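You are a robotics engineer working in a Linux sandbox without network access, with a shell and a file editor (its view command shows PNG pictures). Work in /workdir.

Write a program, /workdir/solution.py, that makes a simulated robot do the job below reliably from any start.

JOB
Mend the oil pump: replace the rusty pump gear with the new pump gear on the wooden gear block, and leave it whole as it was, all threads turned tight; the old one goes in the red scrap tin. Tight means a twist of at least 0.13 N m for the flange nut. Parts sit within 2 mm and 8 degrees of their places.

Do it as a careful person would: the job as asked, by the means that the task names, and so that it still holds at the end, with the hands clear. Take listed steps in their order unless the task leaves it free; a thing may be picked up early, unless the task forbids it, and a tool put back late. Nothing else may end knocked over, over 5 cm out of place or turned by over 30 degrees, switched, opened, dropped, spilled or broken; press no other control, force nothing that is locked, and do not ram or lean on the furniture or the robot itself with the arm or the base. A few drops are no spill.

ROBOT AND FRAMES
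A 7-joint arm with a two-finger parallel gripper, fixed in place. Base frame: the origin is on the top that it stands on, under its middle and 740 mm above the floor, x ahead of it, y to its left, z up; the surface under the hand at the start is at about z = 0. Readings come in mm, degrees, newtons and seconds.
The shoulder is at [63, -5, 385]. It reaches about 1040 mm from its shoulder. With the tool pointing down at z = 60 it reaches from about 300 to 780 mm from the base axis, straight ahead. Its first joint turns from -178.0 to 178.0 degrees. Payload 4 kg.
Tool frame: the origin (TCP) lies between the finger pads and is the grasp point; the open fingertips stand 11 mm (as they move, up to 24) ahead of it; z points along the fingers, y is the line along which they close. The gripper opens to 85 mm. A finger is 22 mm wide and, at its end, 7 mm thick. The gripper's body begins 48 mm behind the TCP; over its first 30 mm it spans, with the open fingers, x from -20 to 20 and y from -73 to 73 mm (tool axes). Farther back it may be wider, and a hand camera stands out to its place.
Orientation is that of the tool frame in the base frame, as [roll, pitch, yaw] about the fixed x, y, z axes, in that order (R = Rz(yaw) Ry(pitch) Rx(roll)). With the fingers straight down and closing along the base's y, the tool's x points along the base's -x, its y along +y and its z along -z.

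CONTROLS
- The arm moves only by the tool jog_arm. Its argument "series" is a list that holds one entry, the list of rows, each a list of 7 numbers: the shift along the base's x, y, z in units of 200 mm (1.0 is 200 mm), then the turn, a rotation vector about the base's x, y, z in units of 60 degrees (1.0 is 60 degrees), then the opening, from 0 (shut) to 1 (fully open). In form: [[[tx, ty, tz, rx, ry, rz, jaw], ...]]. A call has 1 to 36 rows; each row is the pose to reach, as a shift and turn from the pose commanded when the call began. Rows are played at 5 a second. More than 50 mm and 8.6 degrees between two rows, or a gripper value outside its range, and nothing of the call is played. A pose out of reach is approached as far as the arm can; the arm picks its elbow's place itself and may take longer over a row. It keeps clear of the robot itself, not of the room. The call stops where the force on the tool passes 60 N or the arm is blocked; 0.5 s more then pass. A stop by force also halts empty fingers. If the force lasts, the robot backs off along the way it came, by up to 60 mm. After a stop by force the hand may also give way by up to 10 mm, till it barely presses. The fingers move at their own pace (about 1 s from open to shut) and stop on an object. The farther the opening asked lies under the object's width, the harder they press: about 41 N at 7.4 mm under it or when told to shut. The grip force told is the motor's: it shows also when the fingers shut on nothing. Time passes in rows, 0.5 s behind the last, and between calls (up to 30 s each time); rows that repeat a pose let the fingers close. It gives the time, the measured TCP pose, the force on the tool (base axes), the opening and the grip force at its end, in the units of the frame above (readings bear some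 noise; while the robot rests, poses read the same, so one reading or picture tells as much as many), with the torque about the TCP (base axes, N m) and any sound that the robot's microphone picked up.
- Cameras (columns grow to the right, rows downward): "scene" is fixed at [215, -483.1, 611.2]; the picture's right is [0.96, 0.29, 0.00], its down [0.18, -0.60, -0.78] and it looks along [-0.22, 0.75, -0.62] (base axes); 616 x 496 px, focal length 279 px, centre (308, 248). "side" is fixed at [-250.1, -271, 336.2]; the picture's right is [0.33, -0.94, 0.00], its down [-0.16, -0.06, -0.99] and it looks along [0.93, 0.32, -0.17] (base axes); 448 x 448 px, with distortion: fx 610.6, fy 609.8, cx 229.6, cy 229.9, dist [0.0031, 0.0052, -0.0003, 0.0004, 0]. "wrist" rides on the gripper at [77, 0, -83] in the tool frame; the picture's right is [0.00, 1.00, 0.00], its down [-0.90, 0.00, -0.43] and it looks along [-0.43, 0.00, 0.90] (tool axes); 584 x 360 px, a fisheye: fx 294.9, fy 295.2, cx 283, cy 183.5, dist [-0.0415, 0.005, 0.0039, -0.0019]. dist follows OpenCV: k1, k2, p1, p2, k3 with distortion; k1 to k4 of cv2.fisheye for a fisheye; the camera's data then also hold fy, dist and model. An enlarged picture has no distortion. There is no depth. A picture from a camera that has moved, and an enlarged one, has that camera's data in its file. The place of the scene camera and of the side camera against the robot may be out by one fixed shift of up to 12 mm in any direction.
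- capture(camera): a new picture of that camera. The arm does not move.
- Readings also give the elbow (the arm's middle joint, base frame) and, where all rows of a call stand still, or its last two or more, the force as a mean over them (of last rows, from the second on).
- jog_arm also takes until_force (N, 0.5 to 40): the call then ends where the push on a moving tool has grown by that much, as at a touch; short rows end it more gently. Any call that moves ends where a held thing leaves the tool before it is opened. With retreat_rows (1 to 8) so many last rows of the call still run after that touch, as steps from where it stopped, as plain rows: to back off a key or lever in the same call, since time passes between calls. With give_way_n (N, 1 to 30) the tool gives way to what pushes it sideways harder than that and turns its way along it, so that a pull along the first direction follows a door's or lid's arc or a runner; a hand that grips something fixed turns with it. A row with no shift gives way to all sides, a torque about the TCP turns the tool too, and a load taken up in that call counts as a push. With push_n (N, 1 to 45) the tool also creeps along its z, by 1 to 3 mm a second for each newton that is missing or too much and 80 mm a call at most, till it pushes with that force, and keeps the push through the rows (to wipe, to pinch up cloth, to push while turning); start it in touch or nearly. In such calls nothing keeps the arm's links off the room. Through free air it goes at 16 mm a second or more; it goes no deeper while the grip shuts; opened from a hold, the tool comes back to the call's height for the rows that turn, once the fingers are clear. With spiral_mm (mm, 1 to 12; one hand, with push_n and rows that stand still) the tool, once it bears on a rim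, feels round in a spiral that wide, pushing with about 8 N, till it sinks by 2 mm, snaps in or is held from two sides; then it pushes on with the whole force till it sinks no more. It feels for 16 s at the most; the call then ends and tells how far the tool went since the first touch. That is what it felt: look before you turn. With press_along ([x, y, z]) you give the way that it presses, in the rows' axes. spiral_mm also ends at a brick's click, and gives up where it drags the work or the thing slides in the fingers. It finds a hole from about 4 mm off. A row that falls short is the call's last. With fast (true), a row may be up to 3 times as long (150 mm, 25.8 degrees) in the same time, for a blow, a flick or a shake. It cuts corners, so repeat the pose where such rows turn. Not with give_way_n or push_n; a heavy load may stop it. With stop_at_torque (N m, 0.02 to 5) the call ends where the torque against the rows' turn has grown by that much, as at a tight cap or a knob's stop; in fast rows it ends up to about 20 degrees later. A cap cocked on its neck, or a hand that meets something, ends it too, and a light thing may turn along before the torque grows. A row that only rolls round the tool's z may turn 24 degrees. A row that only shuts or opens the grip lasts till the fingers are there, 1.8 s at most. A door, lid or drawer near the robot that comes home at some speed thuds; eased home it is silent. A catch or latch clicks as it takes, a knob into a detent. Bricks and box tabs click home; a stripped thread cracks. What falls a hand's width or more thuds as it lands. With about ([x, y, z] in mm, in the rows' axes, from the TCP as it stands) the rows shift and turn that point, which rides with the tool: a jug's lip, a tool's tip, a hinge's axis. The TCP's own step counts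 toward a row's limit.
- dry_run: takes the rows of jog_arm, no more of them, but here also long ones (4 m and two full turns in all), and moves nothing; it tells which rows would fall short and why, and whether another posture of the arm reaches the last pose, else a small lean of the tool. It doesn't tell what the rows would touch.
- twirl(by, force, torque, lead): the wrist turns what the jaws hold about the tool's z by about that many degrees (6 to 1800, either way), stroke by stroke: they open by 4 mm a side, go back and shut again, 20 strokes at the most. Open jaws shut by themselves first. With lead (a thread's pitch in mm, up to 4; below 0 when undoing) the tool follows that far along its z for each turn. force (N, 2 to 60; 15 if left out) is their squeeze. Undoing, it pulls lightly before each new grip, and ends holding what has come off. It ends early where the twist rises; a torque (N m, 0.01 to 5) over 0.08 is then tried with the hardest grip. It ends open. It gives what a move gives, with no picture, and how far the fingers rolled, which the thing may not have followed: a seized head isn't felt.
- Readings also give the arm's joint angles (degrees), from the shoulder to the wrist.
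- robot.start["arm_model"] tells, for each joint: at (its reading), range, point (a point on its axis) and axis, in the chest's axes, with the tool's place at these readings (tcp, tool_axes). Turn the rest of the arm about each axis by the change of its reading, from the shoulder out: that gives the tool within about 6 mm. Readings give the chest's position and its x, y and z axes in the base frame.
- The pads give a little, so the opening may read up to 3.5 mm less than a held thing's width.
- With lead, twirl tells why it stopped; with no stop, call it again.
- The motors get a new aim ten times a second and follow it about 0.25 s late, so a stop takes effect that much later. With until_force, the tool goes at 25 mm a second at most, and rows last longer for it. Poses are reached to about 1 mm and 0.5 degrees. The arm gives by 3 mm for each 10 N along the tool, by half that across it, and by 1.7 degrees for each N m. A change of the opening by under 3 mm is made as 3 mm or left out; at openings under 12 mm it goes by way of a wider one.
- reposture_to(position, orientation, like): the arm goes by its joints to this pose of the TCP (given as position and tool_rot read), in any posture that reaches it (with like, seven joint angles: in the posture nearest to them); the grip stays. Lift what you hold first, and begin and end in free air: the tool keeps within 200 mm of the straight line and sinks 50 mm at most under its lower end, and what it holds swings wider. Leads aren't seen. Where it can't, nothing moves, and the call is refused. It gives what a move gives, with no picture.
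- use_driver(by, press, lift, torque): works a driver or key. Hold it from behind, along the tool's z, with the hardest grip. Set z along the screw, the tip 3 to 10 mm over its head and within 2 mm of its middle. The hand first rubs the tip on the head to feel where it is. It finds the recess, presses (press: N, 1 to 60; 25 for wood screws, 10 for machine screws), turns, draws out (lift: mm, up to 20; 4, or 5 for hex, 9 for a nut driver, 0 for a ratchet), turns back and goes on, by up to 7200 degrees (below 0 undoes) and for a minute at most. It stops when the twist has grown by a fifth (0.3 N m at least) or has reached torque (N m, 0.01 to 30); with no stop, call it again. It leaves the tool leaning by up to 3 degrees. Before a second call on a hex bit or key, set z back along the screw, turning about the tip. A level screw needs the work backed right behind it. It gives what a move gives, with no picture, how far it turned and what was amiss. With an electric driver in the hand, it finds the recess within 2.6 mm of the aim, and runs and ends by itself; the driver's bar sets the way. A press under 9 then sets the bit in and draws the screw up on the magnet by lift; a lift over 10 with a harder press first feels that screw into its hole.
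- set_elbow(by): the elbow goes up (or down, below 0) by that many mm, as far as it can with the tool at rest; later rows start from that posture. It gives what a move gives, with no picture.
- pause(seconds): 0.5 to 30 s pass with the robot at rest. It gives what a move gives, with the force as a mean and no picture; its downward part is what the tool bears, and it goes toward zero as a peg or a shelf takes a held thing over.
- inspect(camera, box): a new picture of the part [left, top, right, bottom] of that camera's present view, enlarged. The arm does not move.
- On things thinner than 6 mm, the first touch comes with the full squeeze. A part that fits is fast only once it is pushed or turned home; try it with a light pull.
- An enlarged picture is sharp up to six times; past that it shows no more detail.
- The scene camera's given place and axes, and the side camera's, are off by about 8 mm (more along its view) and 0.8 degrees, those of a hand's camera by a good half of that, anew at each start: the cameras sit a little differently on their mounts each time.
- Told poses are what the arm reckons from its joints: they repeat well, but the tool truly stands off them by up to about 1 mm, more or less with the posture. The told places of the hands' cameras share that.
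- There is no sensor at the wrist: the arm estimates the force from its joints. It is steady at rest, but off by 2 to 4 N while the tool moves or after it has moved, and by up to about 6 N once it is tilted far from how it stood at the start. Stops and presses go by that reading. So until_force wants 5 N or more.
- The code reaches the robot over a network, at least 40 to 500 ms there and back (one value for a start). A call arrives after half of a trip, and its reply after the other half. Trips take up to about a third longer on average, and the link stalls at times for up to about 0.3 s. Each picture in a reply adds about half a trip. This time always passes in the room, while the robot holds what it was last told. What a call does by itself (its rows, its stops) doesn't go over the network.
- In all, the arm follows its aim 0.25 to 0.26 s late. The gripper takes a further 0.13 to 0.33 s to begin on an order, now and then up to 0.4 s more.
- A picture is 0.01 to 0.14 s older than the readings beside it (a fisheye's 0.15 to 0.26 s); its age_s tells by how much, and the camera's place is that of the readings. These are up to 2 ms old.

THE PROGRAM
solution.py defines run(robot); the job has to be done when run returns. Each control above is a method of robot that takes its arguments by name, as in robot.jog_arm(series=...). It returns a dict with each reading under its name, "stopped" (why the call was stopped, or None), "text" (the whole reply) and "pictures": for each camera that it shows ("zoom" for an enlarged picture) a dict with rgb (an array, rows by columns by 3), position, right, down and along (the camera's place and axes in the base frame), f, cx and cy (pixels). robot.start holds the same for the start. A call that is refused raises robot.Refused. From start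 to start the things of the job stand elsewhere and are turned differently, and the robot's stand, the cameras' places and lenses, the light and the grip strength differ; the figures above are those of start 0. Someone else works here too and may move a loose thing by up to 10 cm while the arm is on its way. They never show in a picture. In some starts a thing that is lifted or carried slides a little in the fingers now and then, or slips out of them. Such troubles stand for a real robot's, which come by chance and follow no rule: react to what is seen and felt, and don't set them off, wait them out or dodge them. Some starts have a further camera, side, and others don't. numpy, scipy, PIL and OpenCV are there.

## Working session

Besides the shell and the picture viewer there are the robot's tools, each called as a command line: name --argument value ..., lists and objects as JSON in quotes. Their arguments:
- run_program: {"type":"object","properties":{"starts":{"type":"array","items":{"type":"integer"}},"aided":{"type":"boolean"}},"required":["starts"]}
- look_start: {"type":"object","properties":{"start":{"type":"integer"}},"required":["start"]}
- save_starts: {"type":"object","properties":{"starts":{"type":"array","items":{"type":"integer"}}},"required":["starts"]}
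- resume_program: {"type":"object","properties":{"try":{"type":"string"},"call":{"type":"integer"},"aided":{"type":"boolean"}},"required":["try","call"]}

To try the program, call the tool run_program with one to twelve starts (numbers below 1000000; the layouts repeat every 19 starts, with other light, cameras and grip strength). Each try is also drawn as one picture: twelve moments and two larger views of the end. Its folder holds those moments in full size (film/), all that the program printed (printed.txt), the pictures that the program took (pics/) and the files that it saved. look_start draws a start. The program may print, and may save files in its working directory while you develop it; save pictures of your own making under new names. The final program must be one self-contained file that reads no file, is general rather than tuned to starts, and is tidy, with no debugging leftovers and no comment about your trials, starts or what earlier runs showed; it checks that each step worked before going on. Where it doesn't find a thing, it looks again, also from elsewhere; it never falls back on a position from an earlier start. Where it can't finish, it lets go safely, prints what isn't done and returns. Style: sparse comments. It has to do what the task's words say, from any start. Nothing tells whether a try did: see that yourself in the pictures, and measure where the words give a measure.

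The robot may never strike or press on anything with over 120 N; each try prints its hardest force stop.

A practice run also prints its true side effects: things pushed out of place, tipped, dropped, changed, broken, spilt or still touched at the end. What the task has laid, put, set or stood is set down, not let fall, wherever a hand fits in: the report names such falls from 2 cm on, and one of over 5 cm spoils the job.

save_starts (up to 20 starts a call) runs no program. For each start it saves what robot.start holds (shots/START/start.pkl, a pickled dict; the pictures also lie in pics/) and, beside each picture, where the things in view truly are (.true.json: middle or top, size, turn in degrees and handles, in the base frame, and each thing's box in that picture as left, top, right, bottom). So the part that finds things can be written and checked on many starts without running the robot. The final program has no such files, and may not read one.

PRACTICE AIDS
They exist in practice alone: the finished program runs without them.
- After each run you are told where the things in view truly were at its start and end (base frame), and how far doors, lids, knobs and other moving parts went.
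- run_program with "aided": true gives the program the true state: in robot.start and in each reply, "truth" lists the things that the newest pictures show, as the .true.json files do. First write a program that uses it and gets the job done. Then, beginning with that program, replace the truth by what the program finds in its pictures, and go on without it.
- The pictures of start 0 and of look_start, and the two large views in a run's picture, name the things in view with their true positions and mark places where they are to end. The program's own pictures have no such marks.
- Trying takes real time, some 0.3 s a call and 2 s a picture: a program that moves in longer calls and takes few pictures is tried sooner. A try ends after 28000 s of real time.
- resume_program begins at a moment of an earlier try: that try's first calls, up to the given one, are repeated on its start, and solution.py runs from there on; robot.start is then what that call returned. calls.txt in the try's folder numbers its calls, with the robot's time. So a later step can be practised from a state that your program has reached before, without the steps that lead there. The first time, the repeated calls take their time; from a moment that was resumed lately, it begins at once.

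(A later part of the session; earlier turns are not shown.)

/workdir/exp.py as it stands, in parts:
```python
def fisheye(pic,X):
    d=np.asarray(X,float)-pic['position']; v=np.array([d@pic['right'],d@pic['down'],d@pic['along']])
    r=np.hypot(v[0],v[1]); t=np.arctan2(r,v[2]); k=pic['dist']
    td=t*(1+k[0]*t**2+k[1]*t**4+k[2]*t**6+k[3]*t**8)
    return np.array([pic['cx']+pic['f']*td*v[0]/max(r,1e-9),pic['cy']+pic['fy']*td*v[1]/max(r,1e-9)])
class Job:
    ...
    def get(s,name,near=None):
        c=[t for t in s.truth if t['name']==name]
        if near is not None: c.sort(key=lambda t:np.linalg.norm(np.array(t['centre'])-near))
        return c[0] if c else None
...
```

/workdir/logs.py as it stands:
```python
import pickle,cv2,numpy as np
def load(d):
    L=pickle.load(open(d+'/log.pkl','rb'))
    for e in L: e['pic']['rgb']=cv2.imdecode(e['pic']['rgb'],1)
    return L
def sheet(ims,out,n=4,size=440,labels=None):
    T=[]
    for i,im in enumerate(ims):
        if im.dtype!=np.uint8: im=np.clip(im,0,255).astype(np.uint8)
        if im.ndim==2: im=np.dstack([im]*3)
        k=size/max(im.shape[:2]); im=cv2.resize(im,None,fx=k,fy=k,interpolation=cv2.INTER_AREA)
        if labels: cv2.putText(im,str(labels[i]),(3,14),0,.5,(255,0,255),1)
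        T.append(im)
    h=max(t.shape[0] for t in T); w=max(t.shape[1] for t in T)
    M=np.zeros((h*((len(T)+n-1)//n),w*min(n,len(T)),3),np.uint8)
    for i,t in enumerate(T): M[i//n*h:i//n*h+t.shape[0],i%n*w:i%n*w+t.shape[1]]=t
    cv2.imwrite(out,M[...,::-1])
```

View /workdir/v/a.png

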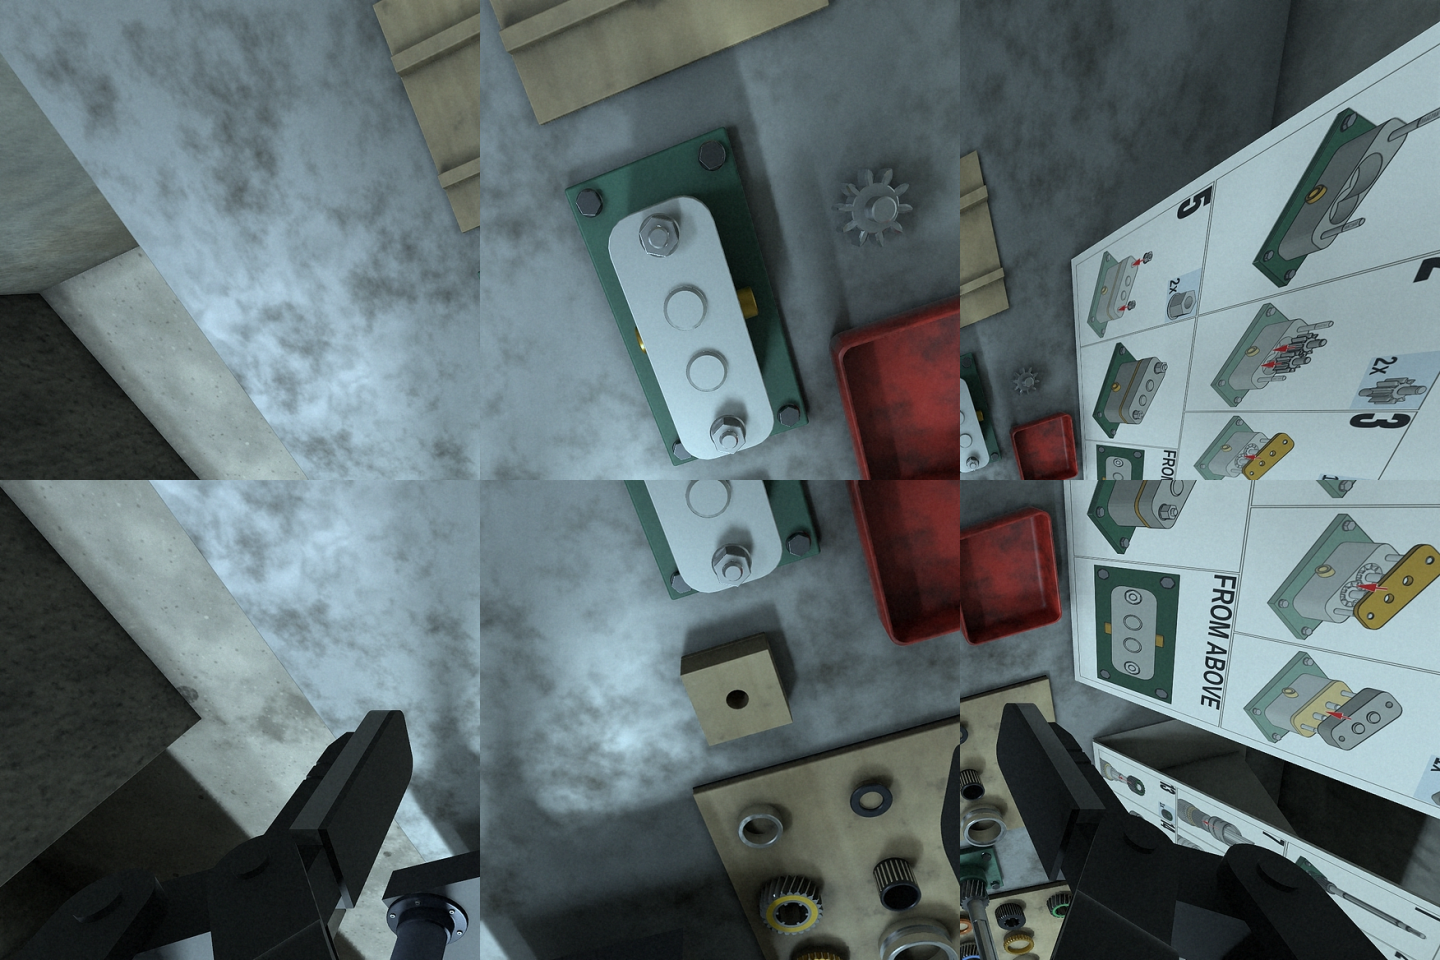

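```bash
cd /workdir
cat > p1_base.py <<'EOF'
"""Mend the oil pump: take it apart, swap the rusty gear for the new one, and rebuild it."""
import itertools
from collections import namedtuple

import cv2
import numpy as np
from scipy import ndimage
from scipy.spatial.transform import Rotation

UP = np.array([0.0, 0.0, 1.0])
EYE = np.eye(3)


class Trouble(Exception):
    """The job cannot go on."""


# ---------------------------------------------------------------- geometry

def wrap(angle, period=360):
    return (angle + period / 2) % period - period / 2


def unit(angle):
    return np.array([np.cos(np.radians(angle)), np.sin(np.radians(angle)), 0.0])


def heading(v):
    return float(np.degrees(np.arctan2(v[1], v[0])))


def flat(p, z=0.0):
    return np.array([p[0], p[1], z], float)


def norm(v):
    return np.linalg.norm(v, axis=-1)


def turn(v):
    return Rotation.from_rotvec(np.asarray(v, float), degrees=True).as_matrix()


def rotvec(R):
    return Rotation.from_matrix(R).as_rotvec(degrees=True)


def spin(angle):
    return turn(angle * UP)


def lean(axis):
    return float(np.degrees(np.arccos(np.clip(axis[2], -1, 1))))


def down(yaw):
    """Tool axes with the fingers straight down and the camera on the side of yaw."""
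    return np.column_stack([unit(yaw), unit(yaw - 90), -UP])


def grid(*axes):
    return np.stack(np.meshgrid(*axes, indexing="ij"), -1).reshape(-1, len(axes)).astype(float)


def box_points(low, high, step):
    return grid(*[np.linspace(a, b, int(np.ceil((b - a) / step)) + 1) for a, b in zip(low, high)])


class Pose(namedtuple("Pose", "p R")):
    def __matmul__(self, other):
        return Pose(self.at(other.p), self.R @ other.R)

    def at(self, points):
        return np.asarray(points, float) @ self.R.T + self.p

    def shifted(self, shift):
        return Pose(self.p + shift, self.R)

    @property
    def inv(self):
        return Pose(-self.R.T @ self.p, self.R.T)

    @property
    def yaw(self):
        return heading(self.R[:, 0])

    @property
    def axis(self):
        return self.R[:, 2]
EOF
cat > p2_vision.py <<'EOF'


# ---------------------------------------------------------------- shapes

def circle(radius, x=0.0, y=0.0, corners=40, start=0.0):
    a = np.radians(start + np.arange(corners) * 360 / corners)
    return np.column_stack([x + radius * np.cos(a), y + radius * np.sin(a)])


def rounded(length, width, radius):
    a = np.radians(np.linspace(0, 90, 7))
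    quarter = np.column_stack([length / 2 + radius * (np.cos(a) - 1), width / 2 + radius * (np.sin(a) - 1)])
    return np.vstack([quarter, quarter[::-1] * [-1, 1], -quarter, quarter[::-1] * [1, -1]])


class Shape:
    """A solid made of prisms, with the edges that a camera sees of it."""
    CELL = 0.5

    def __init__(self, half, low, high, spacing):
        self.corner = np.array([-half[0] - 1.0, -half[1] - 1.0, low - 1.0])
        size = np.array([2 * half[0], 2 * half[1], high - low]) + 2
        self.solid = np.zeros(np.ceil(size / self.CELL).astype(int), bool)
        self.spacing = spacing
        self.points, self.tangents = np.zeros((0, 3)), np.zeros((0, 3))
        self.cylinders = []
        self.hull = np.zeros((0, 3))

    def fill(self, outline, z0, z1, solid=True):
        mask = np.zeros(self.solid.shape[:2], np.uint8)
        cells = (outline - self.corner[:2]) / self.CELL - 0.5
        cv2.fillPoly(mask, [np.round(cells[:, ::-1] * 16).astype(np.int32)], 1, shift=4)
        mask = (cv2.erode if solid else cv2.dilate)(mask, np.ones((3, 3), np.uint8))
        k0, k1 = ((np.array([z0 + 0.4, z1 - 0.4]) - self.corner[2]) / self.CELL).round().astype(int)
        self.solid[mask > 0, max(k0 - 2 * (not solid), 0):k1 + 2 * (not solid)] = solid
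        if solid:
            self.hull = np.vstack([self.hull] + [np.c_[outline, np.full(len(outline), z)] for z in (z0, z1)])

    def stroke(self, path):
        path = np.asarray(path, float)
        steps = np.diff(path, axis=0)
        ends = np.r_[0, np.cumsum(norm(steps))]
        count = max(1, round(ends[-1] / self.spacing))
        along = (np.arange(count) + 0.5) * ends[-1] / count
        i = np.searchsorted(ends, along) - 1
        tangents = steps[i] / norm(steps[i])[:, None]
        self.points = np.vstack([self.points, path[i] + tangents * (along - ends[i])[:, None]])
        self.tangents = np.vstack([self.tangents, tangents])

    def ring(self, outline, *heights):
        for z in heights:
            self.stroke([(x, y, z) for x, y in np.vstack([outline, outline[:1]])])

    def cylinder(self, radius, z0, z1, x=0.0):
        self.fill(circle(radius, x), z0, z1)
        self.cylinders.append((x, radius, np.arange(z0 + 1, z1 - 0.5, self.spacing)))

    def edges(self, eye):
        """Edge points and their directions that are in sight from eye (own frame)."""
        points, tangents = [self.points], [self.tangents]
        for x, radius, heights in self.cylinders:
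            d = eye[:2] - (x, 0)
            if norm(d) > 3 * radius:
                for side in (-1, 1):
                    foot = radius * unit(heading(d) + side * np.degrees(np.arccos(radius / norm(d)))) + (x, 0, 0)
                    points.append(foot + heights[:, None] * UP)
                    tangents.append(np.tile(UP, (len(heights), 1)))
        points, tangents = np.vstack(points), np.vstack(tangents)
        rays = (eye - points) / norm(eye - points)[:, None]
        probes = points[:, None] + rays[:, None] * (0.8 + np.arange(30) ** 1.22)[:, None]
        cells = np.clip(((probes - self.corner) / self.CELL).astype(int), 0, np.array(self.solid.shape) - 1)
        seen = ~self.solid[cells[..., 0], cells[..., 1], cells[..., 2]].any(1)
        seen &= np.abs((rays * tangents).sum(1)) < 0.96
        return points[seen], tangents[seen]


# ---------------------------------------------------------------- pictures

def finger_tip(width):
    """How far the fingertips stand ahead of the TCP."""
    return 24.3 - 57.15 * (1 - np.sqrt(1 - (width / 114.3 - 0.103) ** 2))


def finger_boxes(width):
    """Boxes (tool frame) round the pad, the finger and the links on the +y side."""
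    y, z = width / 2, finger_tip(width)
    return [((-11, y, z - 38), (11, y + 7, z)),
            ((-8, y + 7, z - 45), (8, y + 15, z - 3)),
            ((-20, y, z - 60), (20, y + 30, z - 36)),
            ((-20, min(y, 12), -85), (20, max(y + 32, 62), z - 55))]


class View:
    """A picture with its camera and its field of edge directions."""

    def __init__(self, picture, mount=None, tool=None, width=None):
        self.rgb = np.asarray(picture["rgb"])
        self.lens = {k: v for k, v in picture.items() if k != "rgb"}
        axes = np.column_stack([picture["right"], picture["down"], picture["along"]])
        self.told = Pose(np.array(picture["position"], float), Rotation.from_matrix(axes).as_matrix())
        self.camera = self.told if mount is None else self.told @ mount
        self.clear = np.ones(self.rgb.shape[:2], np.uint8)
        if tool is not None:
            self.hide_fingers(tool, width)
        self.fields = {}

    def hide_fingers(self, tool, width):
        for (low, high), side in itertools.product(finger_boxes(width), (1, -1)):
            pixels = self.project(tool.at(box_points(low, high, 15) * (1, side, 1)))
            cv2.fillConvexPoly(self.clear, cv2.convexHull(np.clip(pixels, -5000, 5000).astype(np.int32)), 0)
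        self.clear = cv2.erode(self.clear, np.ones((9, 9), np.uint8))

    def project(self, points):
        return lens_pixels(self.lens, self.camera.inv.at(points))

    def scale(self, point):
        """Pixels per mm at a point."""
        return self.lens["f"] / max(self.camera.inv.at(point)[2], 20.0)

    def sample(self, image, pixels):
        pixels = np.asarray(pixels, np.float32)
        return cv2.remap(image, pixels[..., 0], pixels[..., 1], cv2.INTER_LINEAR)

    def shows(self, pixels):
        h, w = self.clear.shape
        u, v = np.moveaxis(np.clip(pixels, -1, 9999).round().astype(int), -1, 0)
        return (u > 2) & (v > 2) & (u < w - 3) & (v < h - 3) & (self.clear[v.clip(0, h - 1), u.clip(0, w - 1)] > 0)

    def field(self, blur):
        """Edge direction as a double-angle vector whose length saturates at 1."""
        blur = round(blur * 2) / 2
        if blur not in self.fields:
            if "tensor" not in self.fields:
                image = cv2.GaussianBlur(np.log(self.rgb.astype(np.float32) + 25), (0, 0), 1.0)
                gx, gy = (cv2.Sobel(image, cv2.CV_32F, *d, scale=1 / 8) for d in ((1, 0), (0, 1)))
                self.fields["tensor"] = np.dstack([(gx * gx - gy * gy).sum(2), 2 * (gx * gy).sum(2),
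                                                   (gx * gx + gy * gy).sum(2)]) * self.clear[..., None]
            tensor = cv2.GaussianBlur(self.fields["tensor"], (0, 0), max(blur, 0.5))
            power = tensor[..., 2]
            floor = 2 * np.median(power[self.clear > 0]) + 2 * cv2.GaussianBlur(power, (0, 0), 2 * blur + 3) ** 0.5 * 0.012
            self.fields[blur] = tensor[..., :2] / (power + floor + 1e-5)[..., None]
        return self.fields[blur]

    def outline(self, shape, pose):
        """Edge points of a shape at a pose: place, pixel and normal in the picture."""
        points, tangents = shape.edges(pose.inv.at(self.camera.p))
        points = pose.at(points)
        pixels = self.project(points)
        along = self.project(points + 0.2 * tangents @ pose.R.T) - pixels
        return points, pixels, along[:, ::-1] * (-1, 1) / (norm(along)[:, None] + 1e-9)

    def colours(self):
        """Colours with the cast of the light taken out, as logarithms."""
        if "colours" not in self.fields:
            image = np.log(cv2.GaussianBlur(self.rgb.astype(np.float32), (0, 0), 0.8) + 6)
            tint = image - image.mean(2, keepdims=True)
            lit = (self.clear > 0) & (image.mean(2) > 3.6)
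            self.fields["colours"] = image - np.median(tint[lit] if lit.any() else tint[0], axis=0)
        return self.fields["colours"]


def lens_pixels(lens, v):
    if lens.get("model") == "fisheye":
        r = np.hypot(v[..., 0], v[..., 1]) + 1e-9
        t = np.arctan2(r, v[..., 2])
        k = t * (1 + sum(c * t ** (2 * i + 2) for i, c in enumerate(lens["dist"]))) / r
    else:
        k = 1 / np.maximum(v[..., 2], 1e-3)
    return v[..., :2] * k[..., None] * (lens["f"], lens.get("fy", lens["f"])) + (lens["cx"] - 0.5, lens["cy"] - 0.5)


def doubled(normals):
    return np.column_stack([normals[:, 0] ** 2 - normals[:, 1] ** 2, 2 * normals[:, 0] * normals[:, 1]])


def edge_gaps(view, shape, pose, reach):
    """For each edge point: the gap (mm) to the likeliest edge in the picture, its weight and its gradient."""
    points, pixels, normals = view.outline(shape, pose)
    seen = view.shows(pixels)
    points, pixels, normals = points[seen], pixels[seen], normals[seen]
    if len(points) < 8:
        return np.zeros((0, 3)), np.zeros((0, 3)), np.zeros(0), np.zeros(0)
    scale = view.scale(pose.p)
    span = max(2.0, reach * scale)
    steps = np.arange(-np.ceil(2 * span) - 1, np.ceil(2 * span) + 2)
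    profile = (view.sample(view.field(1), pixels[:, None] + normals[:, None] * steps[:, None])
               * doubled(normals)[:, None]).sum(2)
    left, mid, right = profile[:, :-2], profile[:, 1:-1], profile[:, 2:]
    merit = mid * ((mid >= left) & (mid > right)) * np.exp(-0.5 * (steps[1:-1] / span) ** 2)
    best = np.arange(len(points)), merit.argmax(1)
    bend = np.minimum(left[best] + right[best] - 2 * mid[best], -1e-6)
    gaps = steps[1:-1][best[1]] + np.clip(0.5 * (left[best] - right[best]) / bend, -0.5, 0.5)
    slopes = np.column_stack([((view.project(points + 0.1 * d) - pixels) * normals).sum(1) for d in EYE]) * 10
    return points, slopes / scale, gaps / scale, np.clip(merit[best], 0, 1) ** 2


def agreement(views, shape, pose):
    """How well the pictures bear out a shape at a pose: about 0 for chance, 1 at best."""
    total, count, wanted = 0.0, 0, 0
    for view in views:
        _, pixels, normals = view.outline(shape, pose)
        seen = view.shows(pixels)
        if seen.any():
            field = view.field(max(1.0, 0.2 * view.scale(pose.p)))
            total += (view.sample(field, pixels[None, seen])[0] * doubled(normals[seen])).sum()
        count, wanted = count + seen.sum(), wanted + len(seen)
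    return total / max(count, 0.4 * wanted, 1)


def fit(views, shape, pose, slack, axes=EYE, reach=2.0):
    """Pull a shape's edges onto the pictures; slack: play in mm and degrees along and about axes."""
    start, stiffness = pose, 1 / np.maximum(np.asarray(slack, float), 1e-3) ** 2
    for span in np.geomspace(reach, 0.35, 9):
        moved = np.r_[(pose.p - start.p) @ axes, rotvec(pose.R @ start.R.T) @ axes]
        normal, push = np.diag(stiffness), -stiffness * moved
        for view in views:
            points, slopes, gaps, weights = edge_gaps(view, shape, pose, span)
            rows = np.hstack([slopes @ axes, np.radians(np.cross(points - pose.p, slopes)) @ axes])
            weighted = rows.T * weights / (0.3 + span * span)
            normal, push = normal + weighted @ rows, push + weighted @ gaps
        step = np.linalg.solve(normal, push)
        pose = Pose(pose.p + axes @ step[:3], turn(axes @ step[3:]) @ pose.R)
    return pose


def calibrate(views, shape, pose, mount, reach=3.0):
    """Find the upright shape's place and the error of the hand camera's mount together."""
    stiffness = 1 / np.array([100, 100, 1e-3, 1e-3, 1e-3, 100, 6, 6, 6, 0.8, 0.8, 0.8]) ** 2
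    for span in np.geomspace(reach, 0.35, 14):
        normal, push = np.diag(stiffness), -stiffness * np.r_[np.zeros(6), mount.p, rotvec(mount.R)]
        for view in views:
            points, slopes, gaps, weights = edge_gaps(view, shape, pose, span)
            camera = view.camera
            rows = np.hstack([slopes, np.radians(np.cross(points - pose.p, slopes)), -slopes @ camera.R,
                              -np.radians(np.cross(points - camera.p, slopes)) @ camera.R])
            weighted = rows.T * weights / (0.3 + span * span)
            normal, push = normal + weighted @ rows, push + weighted @ gaps
        step = np.linalg.solve(normal, push)
        pose, mount = Pose(pose.p + step[:3], turn(step[3:6]) @ pose.R), mount @ Pose(step[6:9], turn(step[9:]))
        for view in views:
            view.camera = view.told @ mount
    return pose, mount
EOF
cat > dev.py <<'EOF'
import glob,sys,pickle
for f in sorted(glob.glob('/workdir/p[0-9]_*.py')): exec(compile(open(f).read(),f,'exec'))
from logs import load,sheet
IDENT=Pose(np.zeros(3),EYE)
def mk(e,mount=None): return View(e['pic'],mount,Pose(e['p'],e['R']),e['w'])
def tru(e,name,near=None):
    c=[t for t in e['truth'] if t['name']==name]
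    if near is not None: c.sort(key=lambda t:norm(np.array(t['centre'])-near))
    return c[0] if c else None
def ortho(v,pose,half,z,res=10):
    g=grid(np.arange(-half[1],half[1],1/res),np.arange(-half[0],half[0],1/res))[:,::-1]
    X=pose.at(np.c_[g,np.full(len(g),z)]).reshape(int(2*half[1]*res),-1,3)
    return v.sample(v.rgb,v.project(X))
def draw(v,*sp,k=1):
    im=cv2.resize(v.rgb,None,fx=k,fy=k) if k!=1 else v.rgb.copy()
    for shape,pose in sp:
        _,px,_=v.outline(shape,pose)
        for u,ok in zip(px,v.shows(px)):
            cv2.circle(im,tuple((((u+.5)*k-.5)*16).clip(-1e5,1e5).astype(int).tolist()),12,(0,255,0) if ok else (255,0,0),-1,shift=4)
    return im
EOF
cat > t1.py <<'EOF'
from dev import *
def mkpump(L=140,W=56,R=16,BL=170,BW=90,BZ=10):
    s=Shape((90,52),0,93,2.5)
    s.fill(rounded(BL,BW,1),0,BZ); s.ring(rounded(BL,BW,1),BZ)
    s.fill(rounded(L,W,R),10,76); s.ring(rounded(L,W,R),76)
    for x in(-17.5,17.5): s.ring(circle(10,x),79)
    for x in(-56,56): s.fill(circle(9,x),76,88)
    return s
S=mkpump()
L=load('runs/009_start9'); E=[e for e in L if e['tag']=='pump']; V=[mk(e) for e in E]
pose=Pose(np.array([630,-240,0.]),spin(180))
pose,mount=calibrate(V,S,pose,IDENT,5); print(pose.p,pose.yaw,mount.p,rotvec(mount.R),agreement(V,S,pose))
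ims=[draw(V[1],(S,pose))]
g=mk([e for e in L if e['tag']=='gears'][0],mount); ims.append(ortho(g,pose,(45,45),52,8))
e=[e for e in L if e['tag']=='gear_near'][0]; ims.append(e['pic']['rgb'])
L=load('runs/009_start3'); ims+=[e['pic']['rgb'] for e in L if e['tag']=='gear_tipped'][:2]
L=load('runs/009_start15'); ims+=[e['pic']['rgb'] for e in L if e['tag']=='gear_tipped'][:1]
sheet(ims,'v/a.png',3,584)
EOF
python3 t1.py
```

```text
[ 6.29970442e+02 -2.40117398e+02  2.84117614e-06] -179.92732350873658 [-5.56955024 -0.30210891  8.48270058] [0.82213974 1.59359636 0.78851098] 0.40501256404283337
```

View /workdir/v/a.png

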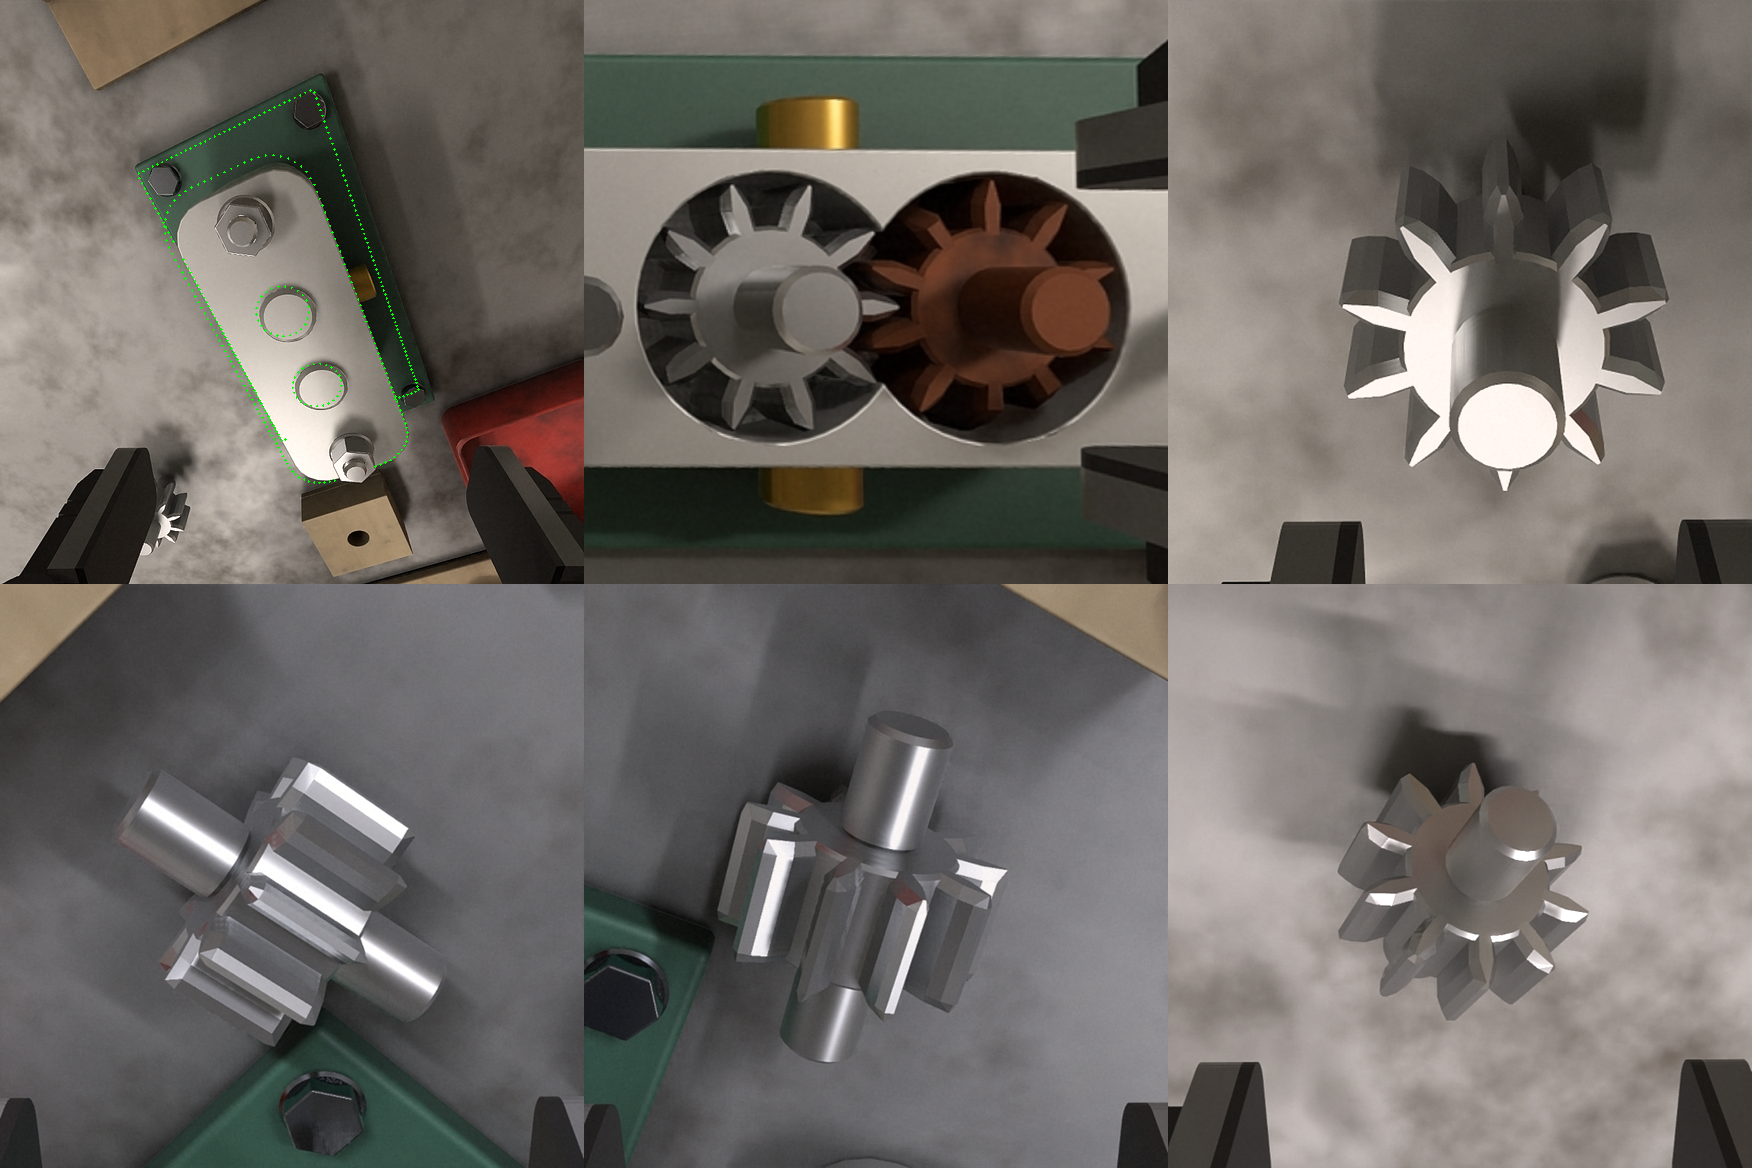

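```bash
cd /workdir && ls && wc -l *.py
```

```text
aided.py
dev.py
exp.py
lib0.py
lib1.py
logs.py
mont.py
p1_base.py
p2_vision.py
pics
runs
shots
solution.py
start0
t1.py
tr.sh
v
  128 aided.py
   20 dev.py
  135 exp.py
   26 lib0.py
   53 lib1.py
   17 logs.py
   11 mont.py
   89 p1_base.py
  242 p2_vision.py
  188 solution.py
   18 t1.py
  927 total
```

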